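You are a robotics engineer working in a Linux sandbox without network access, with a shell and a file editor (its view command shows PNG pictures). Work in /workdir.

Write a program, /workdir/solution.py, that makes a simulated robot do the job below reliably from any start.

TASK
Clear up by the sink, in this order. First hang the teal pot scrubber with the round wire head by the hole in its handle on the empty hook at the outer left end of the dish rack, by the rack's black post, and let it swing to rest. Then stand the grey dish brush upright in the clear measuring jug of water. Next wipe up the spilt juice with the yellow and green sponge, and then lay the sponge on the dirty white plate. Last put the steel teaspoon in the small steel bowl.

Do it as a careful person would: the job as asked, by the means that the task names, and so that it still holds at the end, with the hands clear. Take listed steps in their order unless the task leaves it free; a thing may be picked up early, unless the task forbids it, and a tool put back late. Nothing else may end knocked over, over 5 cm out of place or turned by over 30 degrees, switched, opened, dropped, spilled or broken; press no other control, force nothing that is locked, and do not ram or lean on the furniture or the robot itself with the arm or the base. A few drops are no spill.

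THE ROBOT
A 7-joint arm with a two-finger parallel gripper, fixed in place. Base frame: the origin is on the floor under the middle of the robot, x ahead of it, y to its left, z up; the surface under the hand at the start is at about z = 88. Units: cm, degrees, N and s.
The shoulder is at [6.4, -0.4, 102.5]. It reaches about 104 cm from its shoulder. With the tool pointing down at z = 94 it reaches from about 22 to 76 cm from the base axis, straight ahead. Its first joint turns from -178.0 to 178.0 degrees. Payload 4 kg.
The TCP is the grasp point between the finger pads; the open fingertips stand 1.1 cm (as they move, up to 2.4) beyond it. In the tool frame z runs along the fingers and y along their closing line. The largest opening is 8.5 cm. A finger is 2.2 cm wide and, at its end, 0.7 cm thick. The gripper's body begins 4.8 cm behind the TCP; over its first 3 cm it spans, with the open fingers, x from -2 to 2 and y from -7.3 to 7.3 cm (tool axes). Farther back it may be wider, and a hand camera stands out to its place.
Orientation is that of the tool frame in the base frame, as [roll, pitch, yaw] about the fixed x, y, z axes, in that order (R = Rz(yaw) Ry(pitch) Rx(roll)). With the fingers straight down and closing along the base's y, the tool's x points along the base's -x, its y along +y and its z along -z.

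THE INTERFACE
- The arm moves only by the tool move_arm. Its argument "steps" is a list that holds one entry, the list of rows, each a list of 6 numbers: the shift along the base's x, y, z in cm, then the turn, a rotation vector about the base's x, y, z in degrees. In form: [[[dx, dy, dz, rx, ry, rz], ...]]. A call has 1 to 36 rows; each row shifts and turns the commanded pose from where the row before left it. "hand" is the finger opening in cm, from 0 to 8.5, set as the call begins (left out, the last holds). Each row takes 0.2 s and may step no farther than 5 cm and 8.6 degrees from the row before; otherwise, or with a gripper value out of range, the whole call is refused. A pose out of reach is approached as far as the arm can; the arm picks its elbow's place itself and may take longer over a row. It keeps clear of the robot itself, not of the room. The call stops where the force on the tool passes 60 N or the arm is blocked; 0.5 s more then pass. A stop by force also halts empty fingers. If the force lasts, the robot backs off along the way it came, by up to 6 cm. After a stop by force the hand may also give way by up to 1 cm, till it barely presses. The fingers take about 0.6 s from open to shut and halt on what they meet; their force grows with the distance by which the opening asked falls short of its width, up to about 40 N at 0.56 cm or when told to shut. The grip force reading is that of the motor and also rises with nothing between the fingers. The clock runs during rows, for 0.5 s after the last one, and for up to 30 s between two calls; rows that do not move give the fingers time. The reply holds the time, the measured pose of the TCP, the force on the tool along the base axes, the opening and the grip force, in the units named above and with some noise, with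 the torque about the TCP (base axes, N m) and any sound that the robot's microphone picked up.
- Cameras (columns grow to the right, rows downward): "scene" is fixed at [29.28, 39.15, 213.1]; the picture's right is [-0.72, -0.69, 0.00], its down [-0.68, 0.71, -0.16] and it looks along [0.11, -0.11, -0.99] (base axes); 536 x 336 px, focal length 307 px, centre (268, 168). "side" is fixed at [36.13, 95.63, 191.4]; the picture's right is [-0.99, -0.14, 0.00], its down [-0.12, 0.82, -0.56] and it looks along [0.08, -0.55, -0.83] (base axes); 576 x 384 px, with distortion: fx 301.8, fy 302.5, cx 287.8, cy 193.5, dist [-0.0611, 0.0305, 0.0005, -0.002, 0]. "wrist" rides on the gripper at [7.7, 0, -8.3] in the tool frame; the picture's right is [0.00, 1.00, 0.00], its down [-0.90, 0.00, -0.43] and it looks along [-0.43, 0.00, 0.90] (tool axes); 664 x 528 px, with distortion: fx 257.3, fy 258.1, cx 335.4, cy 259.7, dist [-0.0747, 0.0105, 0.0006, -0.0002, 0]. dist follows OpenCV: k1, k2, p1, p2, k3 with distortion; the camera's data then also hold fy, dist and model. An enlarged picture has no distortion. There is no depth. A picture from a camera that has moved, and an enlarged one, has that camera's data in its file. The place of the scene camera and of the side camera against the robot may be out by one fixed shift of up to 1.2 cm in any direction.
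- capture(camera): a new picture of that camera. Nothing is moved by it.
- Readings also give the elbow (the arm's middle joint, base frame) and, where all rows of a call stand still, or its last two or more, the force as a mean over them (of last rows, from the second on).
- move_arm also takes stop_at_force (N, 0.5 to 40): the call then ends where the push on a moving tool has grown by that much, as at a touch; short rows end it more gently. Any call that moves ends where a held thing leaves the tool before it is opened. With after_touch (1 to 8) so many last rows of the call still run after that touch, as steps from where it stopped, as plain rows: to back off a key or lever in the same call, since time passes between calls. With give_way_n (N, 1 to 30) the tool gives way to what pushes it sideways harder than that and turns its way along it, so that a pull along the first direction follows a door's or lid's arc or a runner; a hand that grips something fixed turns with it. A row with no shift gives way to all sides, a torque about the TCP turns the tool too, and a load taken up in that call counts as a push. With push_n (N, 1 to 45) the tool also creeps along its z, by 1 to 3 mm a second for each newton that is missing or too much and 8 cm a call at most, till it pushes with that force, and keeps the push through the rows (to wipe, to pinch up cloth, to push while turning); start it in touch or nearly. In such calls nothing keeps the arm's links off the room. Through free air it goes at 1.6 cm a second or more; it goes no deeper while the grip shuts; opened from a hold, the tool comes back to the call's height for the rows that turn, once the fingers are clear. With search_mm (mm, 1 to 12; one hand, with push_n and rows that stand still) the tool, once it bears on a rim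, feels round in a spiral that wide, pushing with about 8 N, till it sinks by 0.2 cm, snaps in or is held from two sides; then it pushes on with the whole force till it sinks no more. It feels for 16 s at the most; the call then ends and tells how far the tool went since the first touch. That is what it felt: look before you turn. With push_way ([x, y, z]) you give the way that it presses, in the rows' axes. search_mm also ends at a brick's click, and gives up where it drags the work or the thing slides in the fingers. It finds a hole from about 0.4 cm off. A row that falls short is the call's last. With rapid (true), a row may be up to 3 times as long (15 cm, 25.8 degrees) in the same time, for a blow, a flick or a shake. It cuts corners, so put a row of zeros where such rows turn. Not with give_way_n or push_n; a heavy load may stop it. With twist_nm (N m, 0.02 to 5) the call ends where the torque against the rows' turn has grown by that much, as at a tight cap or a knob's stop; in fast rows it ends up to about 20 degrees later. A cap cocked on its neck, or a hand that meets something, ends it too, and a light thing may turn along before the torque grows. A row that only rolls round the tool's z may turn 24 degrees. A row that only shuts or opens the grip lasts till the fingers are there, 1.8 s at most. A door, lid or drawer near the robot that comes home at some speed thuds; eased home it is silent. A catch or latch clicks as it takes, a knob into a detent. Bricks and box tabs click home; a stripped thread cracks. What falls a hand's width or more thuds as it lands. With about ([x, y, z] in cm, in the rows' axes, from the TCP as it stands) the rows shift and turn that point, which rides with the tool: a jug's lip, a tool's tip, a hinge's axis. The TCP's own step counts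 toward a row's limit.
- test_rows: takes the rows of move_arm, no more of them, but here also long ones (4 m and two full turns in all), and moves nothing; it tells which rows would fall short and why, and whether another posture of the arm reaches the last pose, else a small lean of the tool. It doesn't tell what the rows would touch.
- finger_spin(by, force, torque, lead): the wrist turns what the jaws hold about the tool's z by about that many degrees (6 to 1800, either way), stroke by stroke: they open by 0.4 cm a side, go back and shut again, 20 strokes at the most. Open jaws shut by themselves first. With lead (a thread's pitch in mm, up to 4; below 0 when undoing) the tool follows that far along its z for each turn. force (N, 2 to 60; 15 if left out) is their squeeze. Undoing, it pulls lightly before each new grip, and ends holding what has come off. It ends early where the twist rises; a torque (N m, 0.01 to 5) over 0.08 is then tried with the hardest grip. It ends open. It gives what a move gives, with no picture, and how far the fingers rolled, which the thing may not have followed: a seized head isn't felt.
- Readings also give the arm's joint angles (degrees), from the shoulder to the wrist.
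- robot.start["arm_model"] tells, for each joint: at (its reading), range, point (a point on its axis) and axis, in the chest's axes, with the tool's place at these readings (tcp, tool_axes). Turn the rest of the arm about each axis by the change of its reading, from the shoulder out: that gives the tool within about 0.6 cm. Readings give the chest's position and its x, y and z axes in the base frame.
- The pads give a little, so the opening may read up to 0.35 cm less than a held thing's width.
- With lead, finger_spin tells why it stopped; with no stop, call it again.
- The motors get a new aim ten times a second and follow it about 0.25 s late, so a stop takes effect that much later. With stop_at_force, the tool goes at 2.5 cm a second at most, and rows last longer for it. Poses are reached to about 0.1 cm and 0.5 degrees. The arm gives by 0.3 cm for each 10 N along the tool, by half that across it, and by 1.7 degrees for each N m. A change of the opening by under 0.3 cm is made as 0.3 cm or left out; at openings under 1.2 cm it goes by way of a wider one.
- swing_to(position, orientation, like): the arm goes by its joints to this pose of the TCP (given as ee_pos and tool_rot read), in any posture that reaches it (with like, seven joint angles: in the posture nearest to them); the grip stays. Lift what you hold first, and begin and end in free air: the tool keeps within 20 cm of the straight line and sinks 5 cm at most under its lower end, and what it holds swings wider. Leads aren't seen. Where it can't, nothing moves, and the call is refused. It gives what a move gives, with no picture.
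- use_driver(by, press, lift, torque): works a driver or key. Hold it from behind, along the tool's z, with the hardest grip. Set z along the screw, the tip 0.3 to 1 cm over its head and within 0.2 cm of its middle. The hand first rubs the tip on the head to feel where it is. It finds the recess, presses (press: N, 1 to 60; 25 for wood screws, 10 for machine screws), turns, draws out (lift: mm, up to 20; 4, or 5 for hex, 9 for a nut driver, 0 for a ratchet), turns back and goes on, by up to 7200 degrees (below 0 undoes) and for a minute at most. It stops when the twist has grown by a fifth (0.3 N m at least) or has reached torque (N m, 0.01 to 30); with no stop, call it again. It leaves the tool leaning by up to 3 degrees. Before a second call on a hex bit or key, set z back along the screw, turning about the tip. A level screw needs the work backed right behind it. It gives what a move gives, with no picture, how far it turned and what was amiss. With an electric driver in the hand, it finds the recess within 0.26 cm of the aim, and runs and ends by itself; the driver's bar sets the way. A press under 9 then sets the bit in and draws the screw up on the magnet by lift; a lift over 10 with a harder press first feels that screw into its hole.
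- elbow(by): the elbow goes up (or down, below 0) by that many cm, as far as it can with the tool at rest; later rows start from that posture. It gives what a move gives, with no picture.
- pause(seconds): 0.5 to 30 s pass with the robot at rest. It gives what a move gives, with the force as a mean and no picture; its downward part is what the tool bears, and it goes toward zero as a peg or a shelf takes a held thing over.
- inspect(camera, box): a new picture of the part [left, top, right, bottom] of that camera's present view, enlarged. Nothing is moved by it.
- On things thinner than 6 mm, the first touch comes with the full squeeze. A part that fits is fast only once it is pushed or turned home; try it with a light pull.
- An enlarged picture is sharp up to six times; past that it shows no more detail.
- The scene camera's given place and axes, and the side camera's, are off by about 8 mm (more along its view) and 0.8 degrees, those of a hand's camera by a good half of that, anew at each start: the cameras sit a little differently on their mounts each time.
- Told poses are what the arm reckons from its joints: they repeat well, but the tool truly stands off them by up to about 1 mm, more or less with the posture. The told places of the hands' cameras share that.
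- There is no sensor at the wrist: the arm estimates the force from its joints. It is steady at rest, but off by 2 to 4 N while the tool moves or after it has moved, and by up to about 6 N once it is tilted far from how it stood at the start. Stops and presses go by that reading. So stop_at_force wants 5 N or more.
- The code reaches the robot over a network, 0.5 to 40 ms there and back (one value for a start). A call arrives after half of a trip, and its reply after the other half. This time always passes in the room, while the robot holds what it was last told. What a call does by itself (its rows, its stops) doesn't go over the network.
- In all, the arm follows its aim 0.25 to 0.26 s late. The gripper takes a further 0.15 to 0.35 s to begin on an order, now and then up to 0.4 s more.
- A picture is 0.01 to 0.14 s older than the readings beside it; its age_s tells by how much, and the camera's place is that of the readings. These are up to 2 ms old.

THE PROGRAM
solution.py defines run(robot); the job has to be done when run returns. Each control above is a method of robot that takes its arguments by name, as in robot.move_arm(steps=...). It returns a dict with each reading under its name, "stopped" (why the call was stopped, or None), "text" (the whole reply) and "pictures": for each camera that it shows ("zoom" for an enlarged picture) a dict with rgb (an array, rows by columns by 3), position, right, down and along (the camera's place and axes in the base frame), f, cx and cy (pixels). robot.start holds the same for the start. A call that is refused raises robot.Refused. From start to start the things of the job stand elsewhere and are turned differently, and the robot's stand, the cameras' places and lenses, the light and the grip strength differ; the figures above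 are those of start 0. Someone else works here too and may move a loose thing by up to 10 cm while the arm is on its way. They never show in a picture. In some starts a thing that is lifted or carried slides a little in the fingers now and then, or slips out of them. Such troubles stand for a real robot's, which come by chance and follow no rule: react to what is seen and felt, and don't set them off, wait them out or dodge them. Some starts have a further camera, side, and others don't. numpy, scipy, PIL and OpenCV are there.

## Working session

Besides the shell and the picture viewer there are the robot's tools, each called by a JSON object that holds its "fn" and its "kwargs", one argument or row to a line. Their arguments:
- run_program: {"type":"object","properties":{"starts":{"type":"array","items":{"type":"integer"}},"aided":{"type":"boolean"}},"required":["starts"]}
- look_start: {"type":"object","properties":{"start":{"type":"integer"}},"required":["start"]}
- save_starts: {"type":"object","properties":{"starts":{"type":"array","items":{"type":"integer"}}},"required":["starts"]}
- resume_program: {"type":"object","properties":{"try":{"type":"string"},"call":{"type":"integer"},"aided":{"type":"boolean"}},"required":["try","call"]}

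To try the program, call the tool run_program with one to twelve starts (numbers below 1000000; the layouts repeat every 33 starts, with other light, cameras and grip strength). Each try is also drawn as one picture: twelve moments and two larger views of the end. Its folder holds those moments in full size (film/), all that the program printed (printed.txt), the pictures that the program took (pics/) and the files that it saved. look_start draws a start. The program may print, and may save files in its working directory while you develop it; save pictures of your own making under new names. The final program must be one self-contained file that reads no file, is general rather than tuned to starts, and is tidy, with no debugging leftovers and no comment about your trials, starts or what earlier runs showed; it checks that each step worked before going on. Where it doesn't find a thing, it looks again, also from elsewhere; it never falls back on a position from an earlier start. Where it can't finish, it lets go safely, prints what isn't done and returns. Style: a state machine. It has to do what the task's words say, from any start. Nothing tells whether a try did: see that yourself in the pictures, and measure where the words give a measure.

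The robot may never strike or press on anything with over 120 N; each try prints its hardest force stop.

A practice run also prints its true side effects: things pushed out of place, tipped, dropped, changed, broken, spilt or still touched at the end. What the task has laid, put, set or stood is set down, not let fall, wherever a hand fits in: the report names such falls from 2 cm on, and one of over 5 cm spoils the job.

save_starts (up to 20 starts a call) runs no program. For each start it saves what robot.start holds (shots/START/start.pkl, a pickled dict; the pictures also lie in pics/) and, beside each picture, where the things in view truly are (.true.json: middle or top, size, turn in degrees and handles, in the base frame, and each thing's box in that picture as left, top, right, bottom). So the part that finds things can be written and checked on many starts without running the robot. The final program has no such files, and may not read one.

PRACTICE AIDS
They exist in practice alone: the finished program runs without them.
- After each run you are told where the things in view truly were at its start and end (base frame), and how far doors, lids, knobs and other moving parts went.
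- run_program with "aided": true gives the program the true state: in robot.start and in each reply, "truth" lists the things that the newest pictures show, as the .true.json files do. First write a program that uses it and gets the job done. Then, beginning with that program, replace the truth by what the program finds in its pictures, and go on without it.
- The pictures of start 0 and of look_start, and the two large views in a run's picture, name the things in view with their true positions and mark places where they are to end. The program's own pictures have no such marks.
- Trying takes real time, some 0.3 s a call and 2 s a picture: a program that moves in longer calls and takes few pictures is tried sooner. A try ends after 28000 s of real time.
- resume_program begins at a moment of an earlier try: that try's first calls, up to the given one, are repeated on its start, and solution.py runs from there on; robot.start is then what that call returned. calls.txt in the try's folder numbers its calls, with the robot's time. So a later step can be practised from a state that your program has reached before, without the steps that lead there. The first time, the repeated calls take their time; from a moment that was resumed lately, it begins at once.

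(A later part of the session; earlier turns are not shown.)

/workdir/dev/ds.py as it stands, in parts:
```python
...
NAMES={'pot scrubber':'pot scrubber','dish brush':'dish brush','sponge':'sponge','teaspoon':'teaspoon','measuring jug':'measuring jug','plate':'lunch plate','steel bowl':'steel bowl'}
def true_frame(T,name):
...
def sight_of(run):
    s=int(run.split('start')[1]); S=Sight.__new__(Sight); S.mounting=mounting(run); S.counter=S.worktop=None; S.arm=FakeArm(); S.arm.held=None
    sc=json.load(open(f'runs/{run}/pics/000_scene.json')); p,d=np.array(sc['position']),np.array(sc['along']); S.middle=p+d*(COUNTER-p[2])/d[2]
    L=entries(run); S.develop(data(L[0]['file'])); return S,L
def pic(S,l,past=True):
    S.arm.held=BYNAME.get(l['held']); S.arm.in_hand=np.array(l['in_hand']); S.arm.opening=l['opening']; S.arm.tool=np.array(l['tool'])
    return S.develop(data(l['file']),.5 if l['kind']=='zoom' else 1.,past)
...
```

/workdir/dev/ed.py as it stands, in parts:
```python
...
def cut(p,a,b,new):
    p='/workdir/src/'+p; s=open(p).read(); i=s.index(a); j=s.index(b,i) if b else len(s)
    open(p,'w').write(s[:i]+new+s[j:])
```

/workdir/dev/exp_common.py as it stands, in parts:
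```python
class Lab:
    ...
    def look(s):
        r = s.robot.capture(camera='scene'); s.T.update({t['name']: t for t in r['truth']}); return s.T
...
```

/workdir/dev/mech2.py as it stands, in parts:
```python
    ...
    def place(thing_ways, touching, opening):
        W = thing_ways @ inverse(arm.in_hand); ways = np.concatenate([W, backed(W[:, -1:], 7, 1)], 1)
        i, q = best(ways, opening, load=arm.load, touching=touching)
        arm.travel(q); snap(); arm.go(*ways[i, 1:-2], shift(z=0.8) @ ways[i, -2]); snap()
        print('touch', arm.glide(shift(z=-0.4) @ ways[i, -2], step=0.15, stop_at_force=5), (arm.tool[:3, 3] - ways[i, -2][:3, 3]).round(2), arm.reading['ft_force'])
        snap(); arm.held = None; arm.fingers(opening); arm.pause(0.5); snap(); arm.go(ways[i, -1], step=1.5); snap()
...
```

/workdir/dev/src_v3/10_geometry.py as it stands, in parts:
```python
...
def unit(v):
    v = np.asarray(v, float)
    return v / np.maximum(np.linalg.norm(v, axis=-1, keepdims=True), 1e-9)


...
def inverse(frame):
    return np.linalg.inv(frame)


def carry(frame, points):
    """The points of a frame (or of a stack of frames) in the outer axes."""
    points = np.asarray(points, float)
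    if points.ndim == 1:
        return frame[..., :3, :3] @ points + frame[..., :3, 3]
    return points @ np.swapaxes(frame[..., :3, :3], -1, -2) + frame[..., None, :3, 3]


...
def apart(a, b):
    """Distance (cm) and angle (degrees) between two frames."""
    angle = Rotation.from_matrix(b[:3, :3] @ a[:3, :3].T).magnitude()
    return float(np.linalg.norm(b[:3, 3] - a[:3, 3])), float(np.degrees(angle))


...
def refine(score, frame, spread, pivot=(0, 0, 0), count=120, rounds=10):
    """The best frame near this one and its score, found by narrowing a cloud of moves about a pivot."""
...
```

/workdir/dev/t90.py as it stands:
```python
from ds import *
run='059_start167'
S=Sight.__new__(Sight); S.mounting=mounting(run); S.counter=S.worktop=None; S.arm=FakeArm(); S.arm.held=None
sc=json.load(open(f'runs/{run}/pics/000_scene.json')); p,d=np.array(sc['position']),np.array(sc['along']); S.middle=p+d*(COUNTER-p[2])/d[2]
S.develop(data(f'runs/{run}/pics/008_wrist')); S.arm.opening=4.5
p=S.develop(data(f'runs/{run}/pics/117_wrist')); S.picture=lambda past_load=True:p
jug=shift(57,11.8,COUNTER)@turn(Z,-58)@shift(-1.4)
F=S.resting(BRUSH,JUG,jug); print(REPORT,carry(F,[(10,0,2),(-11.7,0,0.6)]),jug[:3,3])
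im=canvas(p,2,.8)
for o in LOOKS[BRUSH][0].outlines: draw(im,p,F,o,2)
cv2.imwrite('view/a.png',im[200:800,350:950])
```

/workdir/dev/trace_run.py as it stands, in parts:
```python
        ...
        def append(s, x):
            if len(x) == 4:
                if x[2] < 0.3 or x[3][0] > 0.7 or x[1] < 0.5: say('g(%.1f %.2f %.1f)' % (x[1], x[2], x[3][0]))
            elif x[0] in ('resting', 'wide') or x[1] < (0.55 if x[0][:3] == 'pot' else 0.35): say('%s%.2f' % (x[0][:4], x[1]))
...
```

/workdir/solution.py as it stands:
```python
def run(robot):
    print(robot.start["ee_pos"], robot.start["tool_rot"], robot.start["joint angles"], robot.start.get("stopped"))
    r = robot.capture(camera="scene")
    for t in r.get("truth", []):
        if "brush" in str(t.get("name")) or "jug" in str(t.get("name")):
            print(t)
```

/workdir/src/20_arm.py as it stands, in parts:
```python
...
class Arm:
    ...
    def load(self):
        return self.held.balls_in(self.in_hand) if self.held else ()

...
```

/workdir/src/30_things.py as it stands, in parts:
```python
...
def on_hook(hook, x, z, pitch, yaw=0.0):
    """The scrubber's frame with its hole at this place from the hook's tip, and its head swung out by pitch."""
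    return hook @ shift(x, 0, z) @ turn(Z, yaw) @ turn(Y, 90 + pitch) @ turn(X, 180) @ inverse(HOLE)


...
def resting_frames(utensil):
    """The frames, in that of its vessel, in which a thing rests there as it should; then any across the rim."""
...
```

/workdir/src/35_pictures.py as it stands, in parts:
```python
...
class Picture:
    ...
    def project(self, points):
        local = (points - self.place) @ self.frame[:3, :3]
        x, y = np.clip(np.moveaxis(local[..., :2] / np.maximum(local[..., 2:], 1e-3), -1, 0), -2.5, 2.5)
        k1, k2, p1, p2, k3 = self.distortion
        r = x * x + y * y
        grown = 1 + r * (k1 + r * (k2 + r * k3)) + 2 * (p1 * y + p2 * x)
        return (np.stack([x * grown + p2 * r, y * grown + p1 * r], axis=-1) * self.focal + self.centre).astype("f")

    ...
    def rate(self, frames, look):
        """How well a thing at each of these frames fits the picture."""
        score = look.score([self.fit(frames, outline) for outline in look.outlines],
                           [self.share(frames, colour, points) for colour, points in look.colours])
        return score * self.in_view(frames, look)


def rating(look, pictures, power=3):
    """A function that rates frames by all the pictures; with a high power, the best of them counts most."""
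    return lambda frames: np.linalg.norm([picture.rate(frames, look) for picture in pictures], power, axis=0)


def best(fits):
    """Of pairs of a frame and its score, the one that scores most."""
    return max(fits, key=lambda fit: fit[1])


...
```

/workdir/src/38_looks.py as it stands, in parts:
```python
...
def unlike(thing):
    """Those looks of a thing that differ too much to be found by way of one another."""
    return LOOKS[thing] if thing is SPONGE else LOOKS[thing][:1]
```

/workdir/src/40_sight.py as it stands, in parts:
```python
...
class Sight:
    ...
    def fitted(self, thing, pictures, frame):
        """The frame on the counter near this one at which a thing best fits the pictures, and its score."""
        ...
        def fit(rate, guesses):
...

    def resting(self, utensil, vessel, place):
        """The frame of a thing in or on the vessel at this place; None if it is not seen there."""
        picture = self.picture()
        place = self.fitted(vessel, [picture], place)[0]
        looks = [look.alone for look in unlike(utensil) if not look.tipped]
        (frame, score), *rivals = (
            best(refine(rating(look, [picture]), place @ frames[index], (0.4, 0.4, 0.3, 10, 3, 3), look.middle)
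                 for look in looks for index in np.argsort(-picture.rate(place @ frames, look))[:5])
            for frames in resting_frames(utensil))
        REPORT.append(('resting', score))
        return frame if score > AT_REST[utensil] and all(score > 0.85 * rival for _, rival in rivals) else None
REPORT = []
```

```bash
cd /workdir; cp dev/final_v4.py solution.py; cat dev/t86.py; echo ------; cat dev/t89.py; echo -----; cat dev/ds.py; echo ----; cat src/38_looks.py
```

```text
from ds import *
# resting checks: where the fit puts the head, in the vessel's frame
def cases(runs,name):
    for run in runs:
        try: S,L=sight_of(run)
        except Exception: continue
        T={}
        for l in L:
            T.update(l['truth'])
            if l['stack'][0]=='resting' and name(l): yield run,S,l,dict(T)
if __name__=='__main__':
    ims=[]
    for run in sys.argv[1:]:
        S,L=sight_of(run); l=[l for l in L if l['stack'][0]=='resting'][0]
        T={}
        for k in L[:L.index(l)+1]: T.update(k['truth'])
        p=pic(S,l); S.picture=lambda past_load=True:p; S.worktop=p.worktop=None
        jug=true_frame(T,'measuring jug'); REPORT.clear()
        F=S.resting(BRUSH,JUG,jug); print(run,REPORT,None if F is None else carry(inverse(jug)@F,[(10,0,2),(-11.7,0,0.6)]),carry(inverse(jug),p.place))
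        im=canvas(p,1,.8)
        if F is not None:
            for o in LOOKS[BRUSH][0].outlines: draw(im,p,F,o,1)
        ims.append(im)
    grid(ims,2)
------
from t86 import *
runs=[d[5:] for d in sorted(glob.glob('runs/03[46]_*')+glob.glob('runs/047_*')+glob.glob('runs/05[4-7]_*')) if glob.glob(d+'/log*.json')]
for run in runs[int(sys.argv[1])::2]:
    try: S,L=sight_of(run)
    except Exception: continue
    T={}; 
    for l in L:
        T.update(l['truth'])
        if l['stack'][0]!='resting' or 'measuring jug' not in T: continue
        jug=true_frame(T,'measuring jug')
        if np.linalg.norm(carry(inverse(jug),(np.array(l['tool'])@CAMERA)[:3,3])[:2])>22 or T['dish brush']['centre'][2]<97: continue
        p=pic(S,l); place=S.fitted(JUG,[p],jug)[0]; out=[]
        for look in LOOKS[BRUSH]:
          for fr in resting_frames(BRUSH)[:2 if look is LOOKS[BRUSH][0] else 1]:
            look_=look.alone
            out.append(best(refine(rating(look_,[p]),place@fr[i],(.4,.4,.3,10,3,3),look_.middle) for i in np.argsort(-p.rate(place@fr,look_))[:5])[1])
        print(run,np.array(out),T['dish brush']['tilt'],flush=True); break
-----
from vis import *
def entries(run):
    L=json.load(open(glob.glob(f'runs/{run}/log*.json')[0]))
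    fs=sorted(f for f in glob.glob(f'runs/{run}/pics/*.png') if not os.path.basename(f).startswith('000'))
    fs.sort(key=lambda f:int(os.path.basename(f).split('_')[0]))
    fs=fs[len(fs)-len(L):]
    for l,f in zip(L,fs): l['file']=f; l['run']=run; l['call']=int(os.path.basename(f).split('_')[0])
    return L
RUNS=sorted(os.path.basename(os.path.dirname(f)) for f in glob.glob('runs/*/log.json'))
PADS_=PADS.outlines[0]
_M={}
def mounting(run):
    if os.path.exists('dev/mount.pkl') and not _M: _M.update(pickle.load(open('dev/mount.pkl','rb')))
    s=int(run.split('start')[1]) if isinstance(run,str) else run
    if s not in _M:
        p=Picture(data(f'runs/{run}/pics/000_wrist') if isinstance(run,str) else shot(s),CAMERA)
        sc=lambda rows: p.fit(p.frame@shifts(rows)@inverse(CAMERA),PADS_)
        L=lattice(np.arange(-1.2,1.21,.1),np.arange(-1.2,1.21,.1),np.arange(-1.8,1.81,.15))
        _M[s]=inverse(p.tool)@p.frame@inverse(inverse(p.frame)@refine(lambda F:p.fit(F,PADS_),p.frame@shift(*L[np.argmax(sc(L))])@inverse(CAMERA),(.06,.06,.06,0,0,0))[0]@CAMERA); pickle.dump(_M,open('dev/mount.pkl','wb'))
    return _M[s]
NAMES={'pot scrubber':'pot scrubber','dish brush':'dish brush','sponge':'sponge','teaspoon':'teaspoon','measuring jug':'measuring jug','plate':'lunch plate','steel bowl':'steel bowl'}
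def true_frame(T,name):
    fr=lambda t,d=0,yaw=0: shift(*t['centre'][:2],COUNTER)@turn(Z,t['yaw']+yaw)@shift(d)
    if name=='rack':
        if 'can opener hook' in T:
            h=T['can opener hook']; return shift(*h['top'][:2],COUNTER)@turn(Z,h['yaw']+90)@shift(-16,-0.8)
        return fr(T['steel bowl'],0,90)@shift(-11.5,12.2) if 'steel bowl' in T else None
    t=T.get(NAMES[name])
    if t is None: return None
    if name=='sponge':
        cs=np.array(t['corners'])[:,:2]; L=max([cs[1]-cs[0],cs[2]-cs[1]],key=np.linalg.norm); return shift(*t['centre'][:2],COUNTER)@turn(Z,heading(L))
    if name=='pot scrubber': return fr(t,-10.65,90)
    return fr(t,-1.4 if name=='measuring jug' else 0)
def rectify(p,F,xs,ys,z,res,gamma=0.8,step=1,vertical=False):
    x=np.arange(*xs,res); y=np.arange(ys[1],ys[0],-res); XX,YY=np.meshgrid(x,y)
    zz=np.interp(XX,*z) if isinstance(z,tuple) else XX*0+z
    P=np.dstack([XX,zz,YY]) if vertical else np.dstack([XX,YY,zz])
    im=p.sample(canvas(p,1,gamma),p.project(carry(F,P)))
    for a in range(int(xs[0]),int(xs[1])+1):
        u=int((a-xs[0])/res)
        if a%step==0:
            cv2.putText(im,str(a),(u-5,10),0,.35,(0,0,255))
            for b in range(int(ys[0]),int(ys[1])+1):
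                if b%step==0: v=int((ys[1]-b)/res); cv2.circle(im,(u,v),1,(0,0,255),-1); cv2.putText(im,str(b),(0,v+3),0,.35,(0,0,255))
    return im
np.set_printoptions(precision=2,suppress=True,linewidth=200)
import time
THINGS=dict(scrubber=SCRUBBER,brush=BRUSH,sponge=SPONGE,spoon=SPOON,jug=JUG,plate=PLATE,bowl=BOWL)
BYNAME={t.name:t for t in THINGS.values()}
class FakeArm:
    opening=8.5
    load=property(lambda s: s.held.balls_in(s.in_hand) if s.held else ())
def sight_of(run):
    s=int(run.split('start')[1]); S=Sight.__new__(Sight); S.mounting=mounting(run); S.counter=S.worktop=None; S.arm=FakeArm(); S.arm.held=None
    sc=json.load(open(f'runs/{run}/pics/000_scene.json')); p,d=np.array(sc['position']),np.array(sc['along']); S.middle=p+d*(COUNTER-p[2])/d[2]
    L=entries(run); S.develop(data(L[0]['file'])); return S,L
def pic(S,l,past=True):
    S.arm.held=BYNAME.get(l['held']); S.arm.in_hand=np.array(l['in_hand']); S.arm.opening=l['opening']; S.arm.tool=np.array(l['tool'])
    return S.develop(data(l['file']),.5 if l['kind']=='zoom' else 1.,past)
def err(F,T,sym=360):
    if T is None or F is None: return None
    d=inverse(T)@F; a=(heading(d[:3,0])+sym/2)%sym-sym/2 if sym else 0
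    return np.r_[d[:2,3],a]
SYM={SPONGE:180,PLATE:0,BOWL:0}
UT={'hang':SCRUBBER,'stan':BRUSH,'wipe':SPONGE,'lay ':SPONGE,'put ':SPOON}; VE={'stan':JUG,'lay ':PLATE,'put ':BOWL}
----


# ---------------------------------------------------------------- how the things look

def lying(looks, surround):
    """The looks of a thing on the counter, with bare counter along a line on either side of it."""
    points = np.insert(along(surround, 1.5), 2, 0, axis=1)
    bare = [(Colour.BARE, points * (1, side, 1)) for side in (1, -1)]
    return [replace(look, colours=[*look.colours, *bare]) for look in looks]


def either_way_up(look, tail, head):
    """A look, and the same rolled over about the line from tail to head."""
    over = look.moved(pose(tail) @ turn(unit(np.subtract(head, tail)), 180) @ inverse(pose(tail)))
    return look, replace(over, odds=0.85)


def spoon_bowl(size, z):
    return circle(size, z, 24) * (2.3, 1.45, 1) + (4.8, 0, 0)


def sponge_face(colour, odds):
    return Look([mirrored(line([(-4.2, 3.15, 3.1), (4.2, 3.15, 3.1)], 0.7)),
                 np.vstack([line([(x, -2.7, 3.1), (x, 2.7, 3.1)], 0.7) for x in (-4.65, 4.65)])],
                [(colour, lattice((-3.9, -1.3, 1.3, 3.9), (-2.4, 0, 2.4), (3.2,)))], odds=odds)


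PADS = Look([mirrored(np.vstack([
    line([(1.06, 4.88, 0.84), (1.06, 4.33, 0.84)], 0.15), line([(0.66, 4.28, 1.09), (-0.78, 4.28, 1.09)], 0.25),
    line([(-1.08, 4.28, 0.8), (-1.08, 4.28, -2.63)], 0.3),
    line([(1.06, 4.98, 0.7), (1.06, 4.98, -2.63), (1.06, 4.45, -2.63), (1.06, 4.45, 0.7)], 0.25)]))], flat=False)
FOOT, POST = line([(0, 0, 1.7, 1.05), (20, 0, 1.7, 1.05)], 0.8), line([(21.9, 0, 5, 0.9), (21.9, 0, 15, 0.9)], 0.8)
RACK = Look([FOOT, POST], [(Colour.BLACK, along([(0, 0, 2), (21, 0, 2)], 1.5)),
                           (Colour.BLACK, along([(21.9, 0, 4), (21.9, 0, 15)], 1))], flat=False)
SINK_BY_RACK = Look(
    [FOOT, line([(-28.2, -53, 0), (-28.2, -18, 0)], 2), line([(-27, -17, 0), (6, -17, 0)], 2)],
    [RACK.colours[0], (Colour.STEEL, lattice(range(-25, 10, 8), range(-50, -19, 10), (0,))),
     (Colour.BARE, along([(-33, -50, 0), (-33, -12, 0), (-15, -12, 0)], 4)),
     (Colour.BARE, lattice(range(-40, -15, 6), range(-4, 10, 6), (0,)))], flat=False)
HOOK = Look([line(np.insert(HOOK_WIRE[part], 3, 0.14, axis=1), step)
             for part, step in (([0, 1], 0.15), ([1, 2, 3], 0.2), ([3, 4], 0.5))], flat=False)
SCRUBBER_LOOK = Look(
    [mirrored(line([(-0.6, 1.1, 0.4), (10, 1.37, 0.4), (13.5, 0.78, 0.4), (16, 0.78, 0.4)], 0.8)),
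     np.vstack([line([(-1.15, -0.7, 0.4), (-1.15, 0.7, 0.4)], 0.3), ring(0.65, 0.6, 0, 12), ring(3.3, 1.2, 19.3, 8)])],
    [(Colour.TEAL, mirrored(along([(1.2, 0.6, 0.6), (10, 0.8, 0.6), (14.5, 0.3, 0.6)], 1.5)))], crowded=0.6)
BRUSH_LOOK = Look(
    [*np.split(line([(-11.3, 0, 0.7, 1.05), (-7, 0, 1.3, 1.2), (-4, 0, 1.75, 1.15), (2, 0, 2.6, 0.85),
                     (6.5, 0, 3.1, 0.85)], 0.9), 2),
     np.vstack([ring(1.05, 0.7, -11.45, 12)[3:9], ring(0.4, 0.9, -11.4, 6), ring(2, 3, 10, 18)[np.r_[-6:6]]])],
    [(Colour.GREY, mirrored(along([(-10, 0.5, 1), (-4, 0.5, 1.8), (7, 0.25, 3)], 1.5)))], crowded=0.55)
BRUSH_ON_SIDE = Look(
    [*np.split(line([(-11.3, -0.1, 1.3, 0.95), (-6, 0.2, 1.1, 1.05), (0, 0.05, 0.9, 0.8), (4, -0.05, 0.7, 0.7),
                     (7.3, 0.3, 0.7, 0.75)], 0.9), 2),
     np.vstack([ring(0.95, 1.3, -11.8, 12)[3:9], ring(0.35, 1.7, -11.6, 6) + (0, 0.4, 0, 0, 0, 0, 0),
                line([(7.9, 0.5, 1.4), (8.7, -0.3, 2), (10, -0.65, 2.2), (11.3, -0.1, 2), (12, 0.8, 1.4)], 0.7)])],
    [(Colour.GREY, along([(-11, 0, 1.5), (7, 0.2, 1)], 0.8)),
     (Colour.GLINTING, lattice((9, 10, 11), (1.1, 1.9, 2.7), (3.2,)))], odds=1.5, crowded=0.55)
SPOON_LOOK = Look(
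    [*np.split(mirrored(line([(-6.95, 0, 0.2), (-6.6, 0.42, 0.2), (-4, 0.45, 0.2), (-2, 0.37, 0.66), (0, 0.25, 1.08),
                              (1.7, 0.18, 1.34)], 0.6)), 2), line(spoon_bowl(1, 1.05)[np.r_[-1:24]], np.inf)],
    [(Colour.DISTINCT, along([(-6.3, 0, 0.1), (-4, 0, 0.27), (-2, 0, 0.62), (1.7, 0, 1.3)], 0.7)),
     (Colour.GLINTING, spoon_bowl(0.65, 0.8)[::2])], crowded=0.6)
SPONGE_EDGE = Look(
    [line([(-4.2, 3.15, 2.45), (4.2, 3.15, 2.45)], 0.7),
     np.vstack([line([(-4.2, 3.1, z), (4.2, 3.1, z)], 0.7) for z in (0, 3.2)]
               + [line([(x, 2.9, 0.3), (x, 2.9, 2.9)], 0.4) for x in (-4.65, 4.65)])],
    [(Colour.YELLOW, lattice((-3.6, 0, 3.6), (3.15,), (0.6, 1.8))),
     (Colour.GREEN, lattice((-3, 0, 3), (3.15,), (2.8,))),
     (Colour.SPONGY, lattice((-3.6, 0, 3.6), (-2.4, -1), (0.4, 2.8)))], flat=False, tipped=True)
SPOUT_AND_HANDLE = mirrored(np.vstack([line([(-5.6, 2.3, 14.5), (-7.1, 0.2, 14.5)], 0.3),
                                       line([(6.6, 1, 14), (9.2, 1, 13.5)], 0.6)]))
WATER = (Colour.WATER, circle(3.5, 5, 12))
LOOKS = {
    SCRUBBER: lying(either_way_up(SCRUBBER_LOOK, (0, 0, 0.4), (19.3, 0, 1.55)), [(-2.5, 0), (-2, 2.5), (14, 2.5)]),
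    BRUSH: lying([BRUSH_LOOK, BRUSH_ON_SIDE, BRUSH_ON_SIDE.moved(np.diag([1, -1, 1, 1]))],
                 [(-14, 0), (-12.5, 1.9), (-9, 2.2), (-6, 2.8), (6, 3.2)]),
    SPOON: lying(either_way_up(SPOON_LOOK, (-7, 0, 0.65), (7, 0, 0.65)),
                 [(-8, 0), (-7, 1.3), (1, 1.5), (5, 2.6), (8.5, 0)]),
    SPONGE: [sponge_face(Colour.GREEN, 1), sponge_face(Colour.YELLOW, 0.8), SPONGE_EDGE.moved(ON_EDGE)],
    JUG: [Look([ring(5.85, 14.5)], [WATER], odds=0.6),
          Look([ring(5.85, 14.5)[np.r_[-20:20]], SPOUT_AND_HANDLE], [WATER])],
    PLATE: [Look([ring(10, 2)], [(Colour.WHITE, circle(8, 1.5, 16))])],
    BEAKER: [Look([ring(4, 16, count=32)], [(Colour.GREY, circle(2.8, 16, 12))])],
    BOWL: [Look([ring(7.45, 5.3, count=32), ring(6.7, 5.3, count=32)], [(Colour.STEEL, circle(5, 5.3, 16))])]}
YAWS = {SPONGE: range(0, 360, 10), JUG: [0], PLATE: [0], BEAKER: [0], BOWL: [0]}
ENOUGH = {SCRUBBER: 0.25, BRUSH: 0.25, SPONGE: 0.4, SPOON: 0.18, JUG: 0.42, PLATE: 0.35, BOWL: 0.35}
PLAIN = {SCRUBBER: 0.3, BRUSH: 0.3, SPONGE: 0.45, SPOON: 0.33, JUG: 0.55, PLATE: 0.42, BEAKER: 0.5, BOWL: 0.52}
STILL_THERE = {SCRUBBER: 0.35, BRUSH: 0.2, SPONGE: 0.24, SPOON: 0.12, JUG: 0.25, PLATE: 0.21, BOWL: 0.21}
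AT_REST = {BRUSH: 0.2, SPONGE: 0.4, SPOON: 0.28}
IN_HAND = {SCRUBBER: 0.45, BRUSH: 0.2}
MARGINS = {SCRUBBER: (Colour.TEAL, [lattice((-2, -3, -4), (-0.6, 0.6), (0.4,)),
                                    lattice(range(0, 13, 2), (-1.9, 1.9), (0.4,))]),
           BRUSH: (Colour.GREY, [lattice((13.5, 15, 17), (-0.6, 0.6), (3,)), lattice((-13.5, -15), (-0.5, 0.5), (0.5,)),
                                 mirrored(along([(-10, 1.8, 0.9), (6, 1.6, 3)], 2))])}
PLAY = {SCRUBBER: (0.5, 0.08, 0.2, 1, 4, 1), BRUSH: (0.7, 0.1, 0.3, 5, 20, 2)}


def unlike(thing):
    """Those looks of a thing that differ too much to be found by way of one another."""
    return LOOKS[thing] if thing is SPONGE else LOOKS[thing][:1]
```

```bash
cd /workdir; cat src/35_pictures.py; cat dev/header.py
```

```text
# ---------------------------------------------------------------- pictures

TONE = np.array([(1 / 3, 1, -0.5), (1 / 3, 0, 1), (1 / 3, -1, -0.5)], np.float32)


class Colour(Enum):
    """The mean and the tolerance of brightness, warmth and greenness, as logarithms against the counter."""
    BARE = (-0.15, 0, 0), (0.7, 0.1, 0.06)
    TEAL = (-0.25, -0.55, 0.18), (0.9, 0.3, 0.14)
    GREY = (-0.35, -0.14, -0.02), (0.7, 0.085, 0.06)
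    GREEN = (-0.87, -0.23, 0.36), (0.9, 0.25, 0.2)
    YELLOW = (-0.25, 0.64, 0.22), (0.9, 0.25, 0.12)
    WHITE = (0.15, -0.09, -0.01), (0.45, 0.08, 0.06)
    WATER = (-0.25, -0.08, 0.01), (0.6, 0.08, 0.06)
    STEEL = (-1.05, 0.02, 0), (0.75, 0.2, 0.08)
    BLACK = (-1.6, -0.05, 0), (0.7, 0.3, 0.15)
    JUICE = (-0.2, 0.4, 0.03), (0.7, 0.24, 0.08)
    DISTINCT = "whatever is lighter or darker than its surroundings"
    SPONGY = "yellow or green"
    GLINTING = "whatever has fine edges that run every way, as bristles or the reflections in a spoon"


def slopes(image):
    """The squares and the product of a picture's slopes along its rows and columns."""
    image = cv2.GaussianBlur(image, (0, 0), 0.8)
    du, dv = cv2.Sobel(image, -1, 1, 0), cv2.Sobel(image, -1, 0, 1)
    return (du * du).sum(axis=2), (dv * dv).sum(axis=2), (du * dv).sum(axis=2)


def edge_field(image):
    """The direction of the edge at each pixel, as the cosine and sine of its double; 0 where there is no edge."""
    uu, vv, uv = slopes(image)
    strength = uu + vv
    grain = 6 * np.percentile(strength, 35) + 0.1
    sharp = np.dstack([vv - uu, -2 * uv]) / (cv2.dilate(strength, np.ones((3, 3))) + grain)[..., None]
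    return (0.6 * sharp + 1.1 * cv2.GaussianBlur(sharp, (0, 0), 2.0)).astype(np.float32)


def doubled(directions):
    u, v = directions[..., 0], directions[..., 1]
    return np.stack([u * u - v * v, 2 * u * v], axis=-1) / (u * u + v * v + 1e-12)[..., None]


def line(corners, step=0.5):
    """An outline along a polyline: rows of a point, a direction and, for a rod, its radius (a fourth column)."""
    rows = along(corners, step)
    middles, directions = (rows[1:] + rows[:-1]) / 2, unit(np.diff(rows[:, :3], axis=0))
    if rows.shape[1] == 3:
        return np.column_stack([middles, directions, np.zeros(len(middles))])
    return np.vstack([np.column_stack([middles[:, :3], directions, side * middles[:, 3]]) for side in (1, -1)])


def ring(radius, z, x=0.0, count=48):
    points = circle(radius, z, count, x)
    return line([*points, points[0]], np.inf)


def mirrored(rows):
    """Points or an outline, together with their image across the plane y = 0."""
    return np.vstack([rows, rows * (1, -1, 1, 1, -1, 1, 1)[:rows.shape[1]]])


@dataclass(frozen=True, eq=False)
class Look:
    """How a thing shows in a picture: outlines that all have to be there, and points of known colours."""
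    outlines: list
    colours: list = ()
    flat: bool = True       # its outlines tell little when they are seen edge-on
    odds: float = 1.0
    crowded: float = 0.0    # the share of its score that it keeps where the counter round it is not bare
    tipped: bool = False

    @property
    def middle(self):
        return np.vstack(self.outlines)[:, :3].mean(axis=0)

    @property
    def reach(self):
        return np.linalg.norm(np.vstack(self.outlines)[:, :3] - self.middle, axis=1).max()

    @property
    def alone(self):
        """The look without the counter round it."""
        return replace(self, colours=[pair for pair in self.colours if pair[0] is not Colour.BARE])

    def moved(self, frame):
        outlines = [np.hstack([carry(frame, rows[:, :3]), rows[:, 3:6] @ frame[:3, :3].T, rows[:, 6:]])
                    for rows in self.outlines]
        return replace(self, outlines=outlines, colours=[(colour, carry(frame, at)) for colour, at in self.colours])

    def score(self, fits, shares):
        """One score, up to about 1, from how well each outline fits and each colour is met."""
        edges = np.prod([np.clip(fit, 0, 1.2) + 0.05 for fit in fits], axis=0) ** (1 / len(fits))
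        own, around = (np.prod([0.2 + 0.8 * share for (colour, _), share in zip(self.colours, shares)
                                if (colour is Colour.BARE) == bare], axis=0) for bare in (False, True))
        return self.odds * edges * own * np.maximum(around, self.crowded)


class Picture:
    """A picture of the hand's camera, with the camera's true frame and a mask of what the hand hides."""

    def __init__(self, data, mounting, scale=1.0):
        told = pose(data["position"], np.column_stack([data["right"], data["down"], data["along"]]))
        self.tool = told @ inverse(CAMERA)
        self.frame = self.tool @ mounting
        self.place = self.frame[:3, 3]
        self.focal = scale * np.array([data["f"], data.get("fy", data["f"])])
        self.centre = scale * (np.array([data["cx"], data["cy"]]) + 0.5) - 0.5
        self.distortion = data.get("dist", np.zeros(5))
        rgb = cv2.resize(np.asarray(data["rgb"], np.float32), None, fx=scale, fy=scale, interpolation=cv2.INTER_AREA)
        self.light = np.log(rgb + 16)
        self.clear = np.ones(rgb.shape[:2], np.float32)
        self.glare = (rgb.max(axis=2) > 248).astype(np.float32)
        self.tone, self.worktop, self.layers = None, None, {}

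    @cached_property
    def edges(self):
        return edge_field(self.light)

    def layer(self, colour):
        """How like this colour each pixel is, from 0 to 1."""
        if colour not in self.layers:
            self.layers[colour] = self.likeness(colour, self.focal[0] / (self.place[2] - COUNTER)).astype(np.float32)
        return self.layers[colour]

    def likeness(self, colour, pixels_per_cm):
        if colour is Colour.DISTINCT:
            level, reach = np.clip(180 + 60 * self.tone[..., 0], 0, 255), int(np.clip(3 * pixels_per_cm, 5, 100))
            contrast = (level - cv2.medianBlur(level.astype(np.uint8), 2 * reach + 1)) ** 2
            return contrast / (contrast + 80)
        if colour is Colour.SPONGY:
            return np.maximum(self.layer(Colour.YELLOW), self.layer(Colour.GREEN))
        if colour is Colour.GLINTING:
            uu, vv, uv = (cv2.GaussianBlur(part, (0, 0), 0.35 * pixels_per_cm) for part in slopes(self.light))
            across = uu + vv - np.hypot(uu - vv, 2 * uv)
            return across / (across + 0.27)
        mean, tolerance = np.array(colour.value, np.float32)
        return 1 / (1 + np.sum(((self.tone - mean) / tolerance) ** 2, axis=2) ** 2)

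    def project(self, points):
        local = (points - self.place) @ self.frame[:3, :3]
        x, y = np.clip(np.moveaxis(local[..., :2] / np.maximum(local[..., 2:], 1e-3), -1, 0), -2.5, 2.5)
        k1, k2, p1, p2, k3 = self.distortion
        r = x * x + y * y
        grown = 1 + r * (k1 + r * (k2 + r * k3)) + 2 * (p1 * y + p2 * x)
        return (np.stack([x * grown + p2 * r, y * grown + p1 * r], axis=-1) * self.focal + self.centre).astype("f")

    @staticmethod
    def sample(layer, pixels):
        return cv2.remap(layer, pixels, None, cv2.INTER_LINEAR)

    def like(self, colour, points, pixels):
        """How like this colour the points are. Where the counter glares or has ended, nothing is seen to lie on it."""
        values = self.sample(self.layer(colour), pixels)
        if colour is Colour.BARE:
            ended = self.worktop is not None and self.worktop.gap(points) > 0
            values = np.maximum(values, 0.9 * np.maximum(self.sample(self.glare, pixels), ended))
        return values

    def hide(self, points):
        """Masks what lies behind the hull of these points."""
        cv2.fillConvexPoly(self.clear, cv2.convexHull(self.project(points).astype(np.int32)), 0.0)

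    def mean(self, values, pixels):
        """For each row, the mean of the values that are in view; low where few are."""
        clear = self.sample(self.clear, pixels)
        return np.sum(0.92 * clear * values + 0.02, axis=1) / np.sum(0.92 * clear + 0.08, axis=1)

    def fit(self, frames, outline):
        """For each frame, how well edges run along an outline."""
        points, directions = carry(frames, outline[:, :3]), outline[:, 3:6] @ np.swapaxes(frames[:, :3, :3], 1, 2)
        if outline[:, 6].any():
            points = points + outline[:, 6:] * unit(np.cross(directions, points - self.place))
        pixels = self.project(points)
        wanted = doubled(self.project(points + 0.05 * directions) - pixels)
        return self.mean(np.sum(self.sample(self.edges, pixels) * wanted, axis=-1), pixels)

    def share(self, frames, colour, points):
        """For each frame, how well its points have this colour."""
        points = carry(frames, points)
        pixels = self.project(points)
        return self.mean(self.like(colour, points, pixels), pixels)

    def in_view(self, frames, look):
        """For each frame, how fully a look shows: 1 where most of it is in view and it is not seen edge-on."""
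        clear = self.sample(self.clear, self.project(carry(frames, np.vstack(look.outlines)[::3, :3]))).mean(axis=1)
        facing = np.sum(frames[:, :3, 2] * unit(carry(frames, look.middle) - self.place), axis=1) if look.flat else 1
        return np.minimum(clear / 0.7, 1) * np.minimum(facing ** 2 / 0.3, 1)

    def rate(self, frames, look):
        """How well a thing at each of these frames fits the picture."""
        score = look.score([self.fit(frames, outline) for outline in look.outlines],
                           [self.share(frames, colour, points) for colour, points in look.colours])
        return score * self.in_view(frames, look)


def rating(look, pictures, power=3):
    """A function that rates frames by all the pictures; with a high power, the best of them counts most."""
    return lambda frames: np.linalg.norm([picture.rate(frames, look) for picture in pictures], power, axis=0)


def best(fits):
    """Of pairs of a frame and its score, the one that scores most."""
    return max(fits, key=lambda fit: fit[1])


class Plan:
    """A square of the counter as the pictures show it, in cells along the base's axes."""

    def __init__(self, pictures, middle, half, cell=0.5):
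        self.pictures, self.cell = pictures, cell
        x, y = np.meshgrid(*(np.arange(-half, half, cell) + centre for centre in middle[:2]))
        self.points = np.dstack([x, y, np.full_like(x, COUNTER)])

    def merged(self, height, read, unseen):
        """The mean over the pictures of what read takes from each, on a level at this height."""
        total, weight = 0.01 * unseen, 0.01
        for picture in self.pictures:
            pixels = picture.project(self.points + height * Z)
            clear = cv2.erode(picture.sample(picture.clear, pixels), np.ones((3, 3)))
            total, weight = total + clear * read(picture, pixels), weight + clear
        return (total / weight).astype(np.float32)

    def layer(self, colour, height=0.0, unseen=0.4):
        return self.merged(height, lambda picture, pixels: picture.like(colour, self.points, pixels), unseen)

    def edges(self, height):
        return self.merged(height, lambda picture, pixels: np.moveaxis(
            edge_field(picture.sample(picture.light, pixels)), 2, 0), 0.0)

    def gather(self, layer, points, weights=itertools.repeat(1)):
        """For each cell, the weighted mean of a layer over these points about it."""
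        cells = np.rint(points[:, :2] / self.cell).astype(int)
        margin = np.abs(cells).max()
        windows = sliding_window_view(np.pad(layer, margin, mode="edge"), layer.shape)
        return sum(float(weight) * windows[y, x] for (x, y), weight in zip(cells + margin, weights)) / len(cells)

    def trace(self, edges, outline):
        """For each cell, how well the edges run along an outline about it."""
        points = outline[:, :3] + outline[:, 6:] * np.cross(Z, outline[:, 3:6])
        return sum(self.gather(part, points, wanted) for part, wanted in zip(edges, doubled(outline[:, 3:5]).T))

    def likely(self, look, yaws, count, allowed=None):
        """The frames on the counter, or on its allowed cells, at which a look fits best, roughly and well apart."""
        edges = [self.edges(np.median(outline[:, 2])) for outline in look.outlines]
        layers = [self.layer(colour, points[:, 2].mean()) for colour, points in look.colours]
        scores, frames = [], []
        for turned in (look.moved(turn(Z, yaw)) for yaw in yaws):
            scores.append(look.score([0.1 + self.trace(*pair) for pair in zip(edges, turned.outlines)],
                                     [self.gather(layer, pair[1]) for layer, pair in zip(layers, turned.colours)]))
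            if allowed is not None:
                scores[-1] *= np.maximum(2 * self.gather(allowed, np.vstack(turned.outlines)[::5]) - 1, 0)
        scores = np.array(scores)
        for _ in range(count):
            index, row, column = np.unravel_index(np.argmax(scores), scores.shape)
            frames.append(pose(self.points[row, column]) @ turn(Z, yaws[index]))
            alike = np.abs(wrap(np.array(yaws) - yaws[index])) < 25
            scores[alike, max(row - 6, 0):row + 7, max(column - 6, 0):column + 7] = -1
        return frames

    def read(self, layer, points):
        """The values of a layer, with or without levels upward from the counter, at the cells of these points."""
        cells = (points - self.points[0, 0])[..., ::-1][..., -layer.ndim:] / self.cell
        return ndimage.map_coordinates(layer, np.moveaxis(cells, -1, 0), order=1, mode="nearest")
"""Clears up by the sink: hangs the pot scrubber, stands the dish brush in the jug, wipes up the juice,
lays the sponge on the plate and puts the teaspoon in the steel bowl.

Everything is found by fitting outlines and colours to pictures of the hand's camera. Lengths are in cm,
angles in degrees and frames are 4 x 4 matrices in the robot's base frame, unless something else is said.
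"""
```

```bash
cd /workdir/dev; cat > t91.py <<'EOF'
from t86 import *
runs=[d[5:] for d in sorted(glob.glob('runs/03[46]_*')+glob.glob('runs/047_*')+glob.glob('runs/05[4-8]_*')) if glob.glob(d+'/log*.json')]
out=[]
for run in runs[int(sys.argv[1])::2]:
    try: S,L=sight_of(run)
    except Exception: continue
    T={}; 
    for l in L:
        T.update(l['truth'])
        if l['stack'][0]!='resting' or 'measuring jug' not in T: continue
        jug=true_frame(T,'measuring jug')
        if not l['step'].startswith('stand') or T['dish brush']['centre'][2]<97: continue
        t=T['dish brush']; c=np.array(t['centre']); tail=c+11.9*unit(np.array(t['handles'][0])-c)
        p=pic(S,l); place=S.fitted(JUG,[p],jug)[0]; look=BRUSH_LOOK
        frames=place@resting_frames(BRUSH)[0]; r=p.rate(frames,look); order=np.argsort(-r)[:5]
        fits=[refine(rating(look,[p]),frames[i],(.4,.4,.3,10,3,3),look.middle) for i in order]
        F,s=best(fits); ends=BRUSH.balls[:,:3]
        near=frames[np.argmin(np.sum((p.project(carry(frames,ends))-p.project(carry(F,ends)[None]))**2,axis=(1,2)))]
        E=np.array(l['places']['dish brush'])
        e=lambda F: np.linalg.norm(carry(F,ends[0])-tail)
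        row=[s,e(F),e(frames[order[0]]),e(near),e(E),np.linalg.norm((place-jug)[:2,3]),t['tilt'],np.hypot(*(tail-jug[:3,3])[:2]),tail[2]-COUNTER]
        print(run,np.array(row),flush=True); out.append(row); break
np.save(f'dev/t91_{sys.argv[1]}.npy',out)
EOF
export OMP_NUM_THREADS=1 OPENBLAS_NUM_THREADS=1; head -12 vis.py; (python t91.py 0 > /tmp/a0 2>&1 & python t91.py 1 > /tmp/a1 2>&1; wait); python - <<'EOF'
import numpy as np
np.set_printoptions(precision=2,suppress=True,linewidth=200)
A=np.vstack([np.load(f'/workdir/dev/t91_{i}.npy') for i in (0,1)])
print(len(A)); print('score fit seed near expected jugerr tilt r z')
for q in (0,50,90,97,100): print(q,np.percentile(A,q,axis=0))
print(A[np.argsort(-A[:,1:4].max(axis=1))[:12]])
EOF
```

```text
import sys,glob,json,pickle,os
sys.path.insert(0,'/workdir/dev')
os.chdir('/workdir')
_src=''.join(open(f).read() for f in sorted(glob.glob('src/*.py')))
exec(compile(_src,'all','exec'),globals())
def data(f):
    f=f.replace('.png','').replace('.json','')
    c=json.load(open(f+'.json')); c={k:(np.array(v) if isinstance(v,list) else v) for k,v in c.items()}
    c['rgb']=cv2.imread(f+'.png')[...,::-1].copy(); return c
def shot(s): return data(glob.glob(f'shots/{s}/pics/*wrist.png')[0])
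def canvas(p,sc=2,gamma=0.7):
    im=(255*np.clip((np.exp(p.light)-16)/255,0,1)**gamma).astype(np.uint8)[...,::-1]
52
score fit seed near expected jugerr tilt r z
0 [ 0.21  0.23  0.38  0.22  1.48  0.03 12.    7.87 15.8 ]
50 [  0.42   2.01   1.25   1.18   2.65   0.22 105.     8.53  21.67]
90 [  0.57   5.12   2.42   2.31   4.55   0.38 122.     9.73  21.86]
97 [  0.63   5.71   3.15   3.06   5.16   0.46 122.     9.8   21.96]
100 [  0.66   6.29   7.73   7.35  16.95   0.5  122.    10.52  22.03]
[[  0.49   6.29   7.73   7.35  16.95   0.19  12.    10.52  15.8 ]
 [  0.28   6.14   2.3    1.89   1.48   0.19 107.     8.06  21.96]
 [  0.42   5.33   1.96   1.21   1.57   0.36  71.     9.21  21.6 ]
 [  0.24   5.31   1.52   1.83   1.92   0.03  71.     9.28  21.63]
 [  0.34   5.28   3.07   2.4    4.56   0.2  114.     8.08  21.93]
 [  0.41   5.16   2.43   1.67   3.98   0.35 122.     8.52  21.68]
 [  0.23   4.79   2.9    2.9    1.59   0.11 105.     7.87  21.97]
 [  0.48   4.58   1.54   1.14   2.09   0.11  62.     9.56  21.33]
 [  0.57   4.31   1.24   0.75   1.92   0.1   59.     9.67  21.31]
 [  0.29   4.22   0.4    0.61   3.51   0.29 122.     8.41  21.74]
 [  0.5    4.03   2.05   1.22   1.55   0.16  70.     9.1   21.67]
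 [  0.36   3.56   0.8    2.28   3.18   0.19 122.     8.44  21.71]]
```

```bash
cd /workdir/dev; cat > t92.py <<'EOF'
from t86 import *
runs=[d[5:] for d in sorted(glob.glob('runs/03[46]_*')+glob.glob('runs/047_*')+glob.glob('runs/05[4-8]_*')) if glob.glob(d+'/log*.json')]
out=[]; errs={}
for run in runs:
    try: L=json.load(open(glob.glob(f'runs/{run}/log*.json')[0]))
    except Exception: continue
    T={}; ls=[l for l in L if l['step'].startswith('stand')]
    for l in L: T.update(l['truth'])
    if not ls or ls[0]['hook'] is None or 'pot scrubber' not in T: continue
    l=ls[0]; t=T['pot scrubber']; c=np.array(t['centre'])
    if c[2]<100: continue
    F=np.array(l['places']['pot scrubber']); I=on_hook(np.array(l['hook']),1.3,-1.25,0)
    row=[np.linalg.norm(carry(G,(10.65,0,1.4))-c) for G in (F,I)]+list(carry(inverse(I),c))+[apart(F,I)[1]]
    out.append(row)
    # the vessels and the clutter as they were known at the end
    l=L[-1]
    for name in ('measuring jug','plate','steel bowl'):
        if l['places'].get(name) is not None and NAMES[name] in T: errs.setdefault(name,[]).append(np.linalg.norm((np.array(l['places'][name])-true_frame(T,name))[:2,3]))
A=np.array(out); print(len(A))
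for q in (0,50,90,97,100): print(q,np.percentile(A,q,axis=0),[np.round(np.percentile(v,q),2) for v in errs.values()])
EOF
python t92.py
```

```text
53
0 [ 0.05  0.39 10.41 -0.35  0.01  1.44] [np.float64(0.04), np.float64(0.05), np.float64(0.24)]
50 [ 0.3   0.66 10.78 -0.08  0.77  5.22] [np.float64(0.36), np.float64(0.23), np.float64(0.77)]
90 [ 0.41  0.86 10.88  0.14  0.94  9.58] [np.float64(0.6), np.float64(0.45), np.float64(1.63)]
97 [ 0.45  0.97 10.93  0.26  1.04 11.37] [np.float64(0.82), np.float64(0.52), np.float64(2.09)]
100 [ 0.68  1.45 10.96  0.37  1.08 12.03] [np.float64(1.13), np.float64(0.59), np.float64(2.17)]
```

```bash
cd /workdir/dev; cat ed.py; python - <<'EOF'
from ed import *
cut('40_sight.py','    def resting(self, utensil, vessel, place):','REPORT = []','''    def resting(self, utensil, vessel, place):
        """The frame of a thing in or on the vessel at this place; None if it is not seen there.

        One picture tells little of depth, so this is the resting frame that shows most like the best fit."""
        picture = self.picture()
        place = self.fitted(vessel, [picture], place)[0]
        looks = [look.alone for look in unlike(utensil) if not look.tipped]
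        proper, *others = (place @ frames for frames in resting_frames(utensil))
        (frame, score), *rivals = (
            best(refine(rating(look, [picture]), frames[index], (0.4, 0.4, 0.3, 10, 3, 3), look.middle)
                 for look in looks for index in np.argsort(-picture.rate(frames, look))[:5])
            for frames in (proper, *others))
        REPORT.append(('resting', score))
        if score < AT_REST[utensil] or any(score < 0.85 * rival for _, rival in rivals):
            return None
        seen, shown = (picture.project(carry(frames, utensil.balls[:, :3])) for frames in (frame, proper))
        return proper[np.argmin(np.sum((shown - seen) ** 2, axis=(1, 2)))]
''')
EOF
tail -22 ../src/40_sight.py; python t90.py
```

```text
def sub(p,pairs):
    p='/workdir/src/'+p; s=open(p).read()
    for a,b in pairs:
        assert s.count(a)==1,(p,a,s.count(a))
        s=s.replace(a,b)
    open(p,'w').write(s)
def cut(p,a,b,new):
    p='/workdir/src/'+p; s=open(p).read(); i=s.index(a); j=s.index(b,i) if b else len(s)
    open(p,'w').write(s[:i]+new+s[j:])
                              (0.2, 0.2, 0.3, 15, 6, 6), HOLE[:3, 3], 400)
        REPORT.append(('hanging', score))
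        return frame if score > ENOUGH[SCRUBBER] else None

    def resting(self, utensil, vessel, place):
        """The frame of a thing in or on the vessel at this place; None if it is not seen there.

        One picture tells little of depth, so this is the resting frame that shows most like the best fit."""
        picture = self.picture()
        place = self.fitted(vessel, [picture], place)[0]
        looks = [look.alone for look in unlike(utensil) if not look.tipped]
        proper, *others = (place @ frames for frames in resting_frames(utensil))
        (frame, score), *rivals = (
            best(refine(rating(look, [picture]), frames[index], (0.4, 0.4, 0.3, 10, 3, 3), look.middle)
                 for look in looks for index in np.argsort(-picture.rate(frames, look))[:5])
            for frames in (proper, *others))
        REPORT.append(('resting', score))
        if score < AT_REST[utensil] or any(score < 0.85 * rival for _, rival in rivals):
            return None
        seen, shown = (picture.project(carry(frames, utensil.balls[:, :3])) for frames in (frame, proper))
        return proper[np.argmin(np.sum((shown - seen) ** 2, axis=(1, 2)))]
REPORT = []
[('resting', 0.5601631999015808)] [[ 55.28  11.43  90.8 ]
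 [ 62.72  20.62 109.05]] [56.26 12.99 88.  ]
```

```bash
cd /workdir/dev; cat fake.py
```

```text
# kinematic stand-in for the robot: checks planning and the state machine offline.  fake.py mode starts...
import sys,pickle,time,glob,io,contextlib,os; sys.path[:0]=['/workdir','/workdir/dev']
from room import things,frame as roomframe
from ds import *
class World:
    class Refused(Exception): pass
    def __init__(s,n,mode,seed):
        s.start=pickle.load(open(f'/workdir/shots/{n}/start.pkl','rb')); s.k=Kinematics(s.start); s.g=g=np.random.default_rng([n,seed]); s.mode=mode
        s.q=np.radians(s.start['joint angles']); s.w=8.5; s.clock=0; T=things(n); s.calls=0; s.rack=true_frame(T,'rack'); s.out=[]
        s.P={t:true_frame(T,t.name) for t in THINGS.values()}
        if s.P[JUG] is None: s.P[JUG]=s.rack@shift(g.uniform(-19,-7),g.uniform(-5,5))@turn(Z,g.uniform(0,360))
        s.P[BEAKER]=s.rack@shift(-5.5,22.4); r=s.rack
        s.clutter=Several([box(r,(-1.5,6),(10,24),(COUNTER,103.5)),box(r,(8.5,25),(13,26),(COUNTER,108.5)),Block(r@shift(9.5,33.3),(0,0),6,COUNTER,97.5),Block(r@shift(7.5,50.3),(0,0),6,COUNTER,101.5),Block(r@shift(7.2,61.8),(0,0),5,COUNTER,97.5)])
        s.held=None; s.slip=None
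        for t in THINGS.values():
            if t.name.split()[-1] in mode: s.P[t]=s.free(t,s.P[t],10,30)
    def on_counter(s,pts):
        x,y,_=np.moveaxis(carry(inverse(s.rack),pts),-1,0); return (x>-43)&(y>-8)&(x<20)&(y<75)
    def free(s,t,F,reach,yaw):
        for _ in range(500):
            a=s.g.uniform(0,6.3); m=LOOKS[t][0].middle*(1,1,0); G=shift(*(reach*s.g.uniform(.1,1)**.5*np.array([np.cos(a),np.sin(a)])))@F@pose(m)@turn(Z,s.g.uniform(-yaw,yaw))@pose(-m)
            B=t.balls_in(G) if isinstance(t,Utensil) else np.insert(carry(G,circle(t.radius,1,16)),3,.5,axis=1)
            obs=[u.obstacle(f) for u,f in s.P.items() if u is not t]+[s.clutter,*furniture(s.rack).values()]
            if s.on_counter(B[:,:3]).all() and all((o.gap(B[:,:3])-B[:,3]).min()>0 for o in obs): return G
            reach+=0.02
        return F
    tool=property(lambda s:s.k.forward(s.q[None])[0][0])
    def rd(s,stopped=None):
        F=s.tool; s.calls+=1
        if s.held and s.slip is not None and s.calls>s.slip:
            t=s.held; G=F@s.in_hand; s.P[t]=s.free(t,shift(*G[:2,3],COUNTER)@turn(Z,heading(G[:3,0])),4,40); s.held=None; s.w=0; s.out.append('slip'); s.slip=None
        return {'ee_pos':F[:3,3],'tool_rot':Rotation.from_matrix(F[:3,:3]).as_euler('xyz',degrees=True),'joint angles':np.degrees(s.q),'grip_width':s.w,'finger_force':30,'stopped':stopped,'clock':s.clock}
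    def pause(s,seconds): s.clock+=seconds; return s.rd()
    def move_arm(s,steps,hand=None,stop_at_force=None,**k):
        u=s.job.step.utensil if s.job.left else None
        if hand is not None:
            if u and hand==u.squeeze and not s.held:
                s.held=u; s.in_hand=inverse(s.tool)@s.P[u]; s.w=u.width if u.squeeze==0 else u.squeeze+.15
                s.slip=s.calls+s.g.integers(2,5) if 'slip' in s.mode and s.g.random()<.4 else None
            else:
                s.w=hand
                if s.held: s.P[s.held]=s.tool@s.in_hand; s.held=None
        F=s.tool
        for r in steps[0]:
            assert np.linalg.norm(r[:3])<=5 and np.linalg.norm(r[3:])<=8.6
            F=pose(F[:3,3]+r[:3],Rotation.from_rotvec(r[3:],degrees=True).as_matrix()@F[:3,:3]); q,ok=s.k.track(F[None],s.q[None]); s.q=q[0]; s.clock+=.2
            if not ok[0] and s.out[-1:]!=['short']: s.out.append('short')
        s.clock+=.5
        return s.rd('as much as was asked' if stop_at_force==5 else None)
    def swing_to(s,position,orientation,like):
        s.clock+=0.6+0.05*np.abs(np.array(like)-np.degrees(s.q)).max(); s.q=np.radians(like); return s.rd()
class Clutter(Clutter):
    def __init__(s,p,middle,rack): s.plan=Plan([],middle,70,1.); x,y,_=np.moveaxis(carry(inverse(rack),s.plan.points),-1,0); s.top=(x>-43)&(y>-8)
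    def forget(s,o): pass
    def gap(s,p): return W.clutter.gap(p)
    def bare(s,p):
        obs=[u.obstacle(f) for u,f in W.P0.items()]+[W.clutter]
        return np.all(W.on_counter(p)&(np.min([o.gap(p) for o in obs],axis=0)>1),axis=1)
class Sight:
    def __init__(s,robot,arm):
        sc=robot.start['pictures']['scene']; p,d=np.array(sc['position']),np.array(sc['along']); s.middle=p+d*(COUNTER-p[2])/d[2]
    def picture(s): return type('P',(),{})()
    def enlarged(s,*a): pass
    def rack(s,p): return W.rack
    def locate(s,t,p=None): return W.P[t]
    search=locate
    def gone(s,*a): return False
    def spill(s,p): return carry(W.rack@shift(-27,30.8),circle(4.2))
    def traces(s,p): return None
    def hook(s,p,g): return W.rack@HOOK_ON_RACK
    def hold(s,u,h): return h
    def hanging(s,h): return on_hook(h,1.3,-1.25,0)
    def resting(s,u,v,p): return W.P[u] if np.linalg.norm((W.P[u]-p)[:2,3])<12 else None
import vis; vis.Sight=Sight; vis.Clutter=Clutter
class Traced(Job):
    def rate_goals(s,u,h,near,*a):
        p,c=Job.rate_goals(s,u,h,near,*a)
        if s.arm.held and os.environ.get('V'): W.out.append('%s %.1f(%d)'%(s.step.state.name,c.min(),np.isfinite(c).sum()))
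        return p,c
    def drag(s):
        t0=time.time(); u=s.step.utensil; r=Job.drag(s); W.out.append('DRAG %s %.0fs'%(u.name,time.time()-t0)); W.P[u]=s.places[u]; return r
    def shift(s): W.out.append('SHIFT '+s.step.utensil.name); return Job.shift(s)
def go(n,mode,seed=0):
    global W
    W=World(n,mode,seed); W.P0=dict(W.P); W.job=job=Traced(W); b=io.StringIO()
    with contextlib.redirect_stdout(b): job.run()
    L=[l for l in b.getvalue().splitlines() if 'slipped' not in l]; L=[l for i,l in enumerate(L) if l not in L[:i] and not(l.startswith('not done') and L[i-1].startswith('not done'))]
    o=[x for x in W.out if x!='slip']
    if os.environ.get('T'): o.append('clock %.0f calls %d'%(W.clock,W.calls))
    if L or o: print(n,seed,' '.join(o[:8]),'|','; '.join(L),flush=True)
    return W
if __name__=='__main__':
    mode,seed=sys.argv[1],int(sys.argv[2])
    for n in eval(sys.argv[3]): go(n,mode,seed)
```

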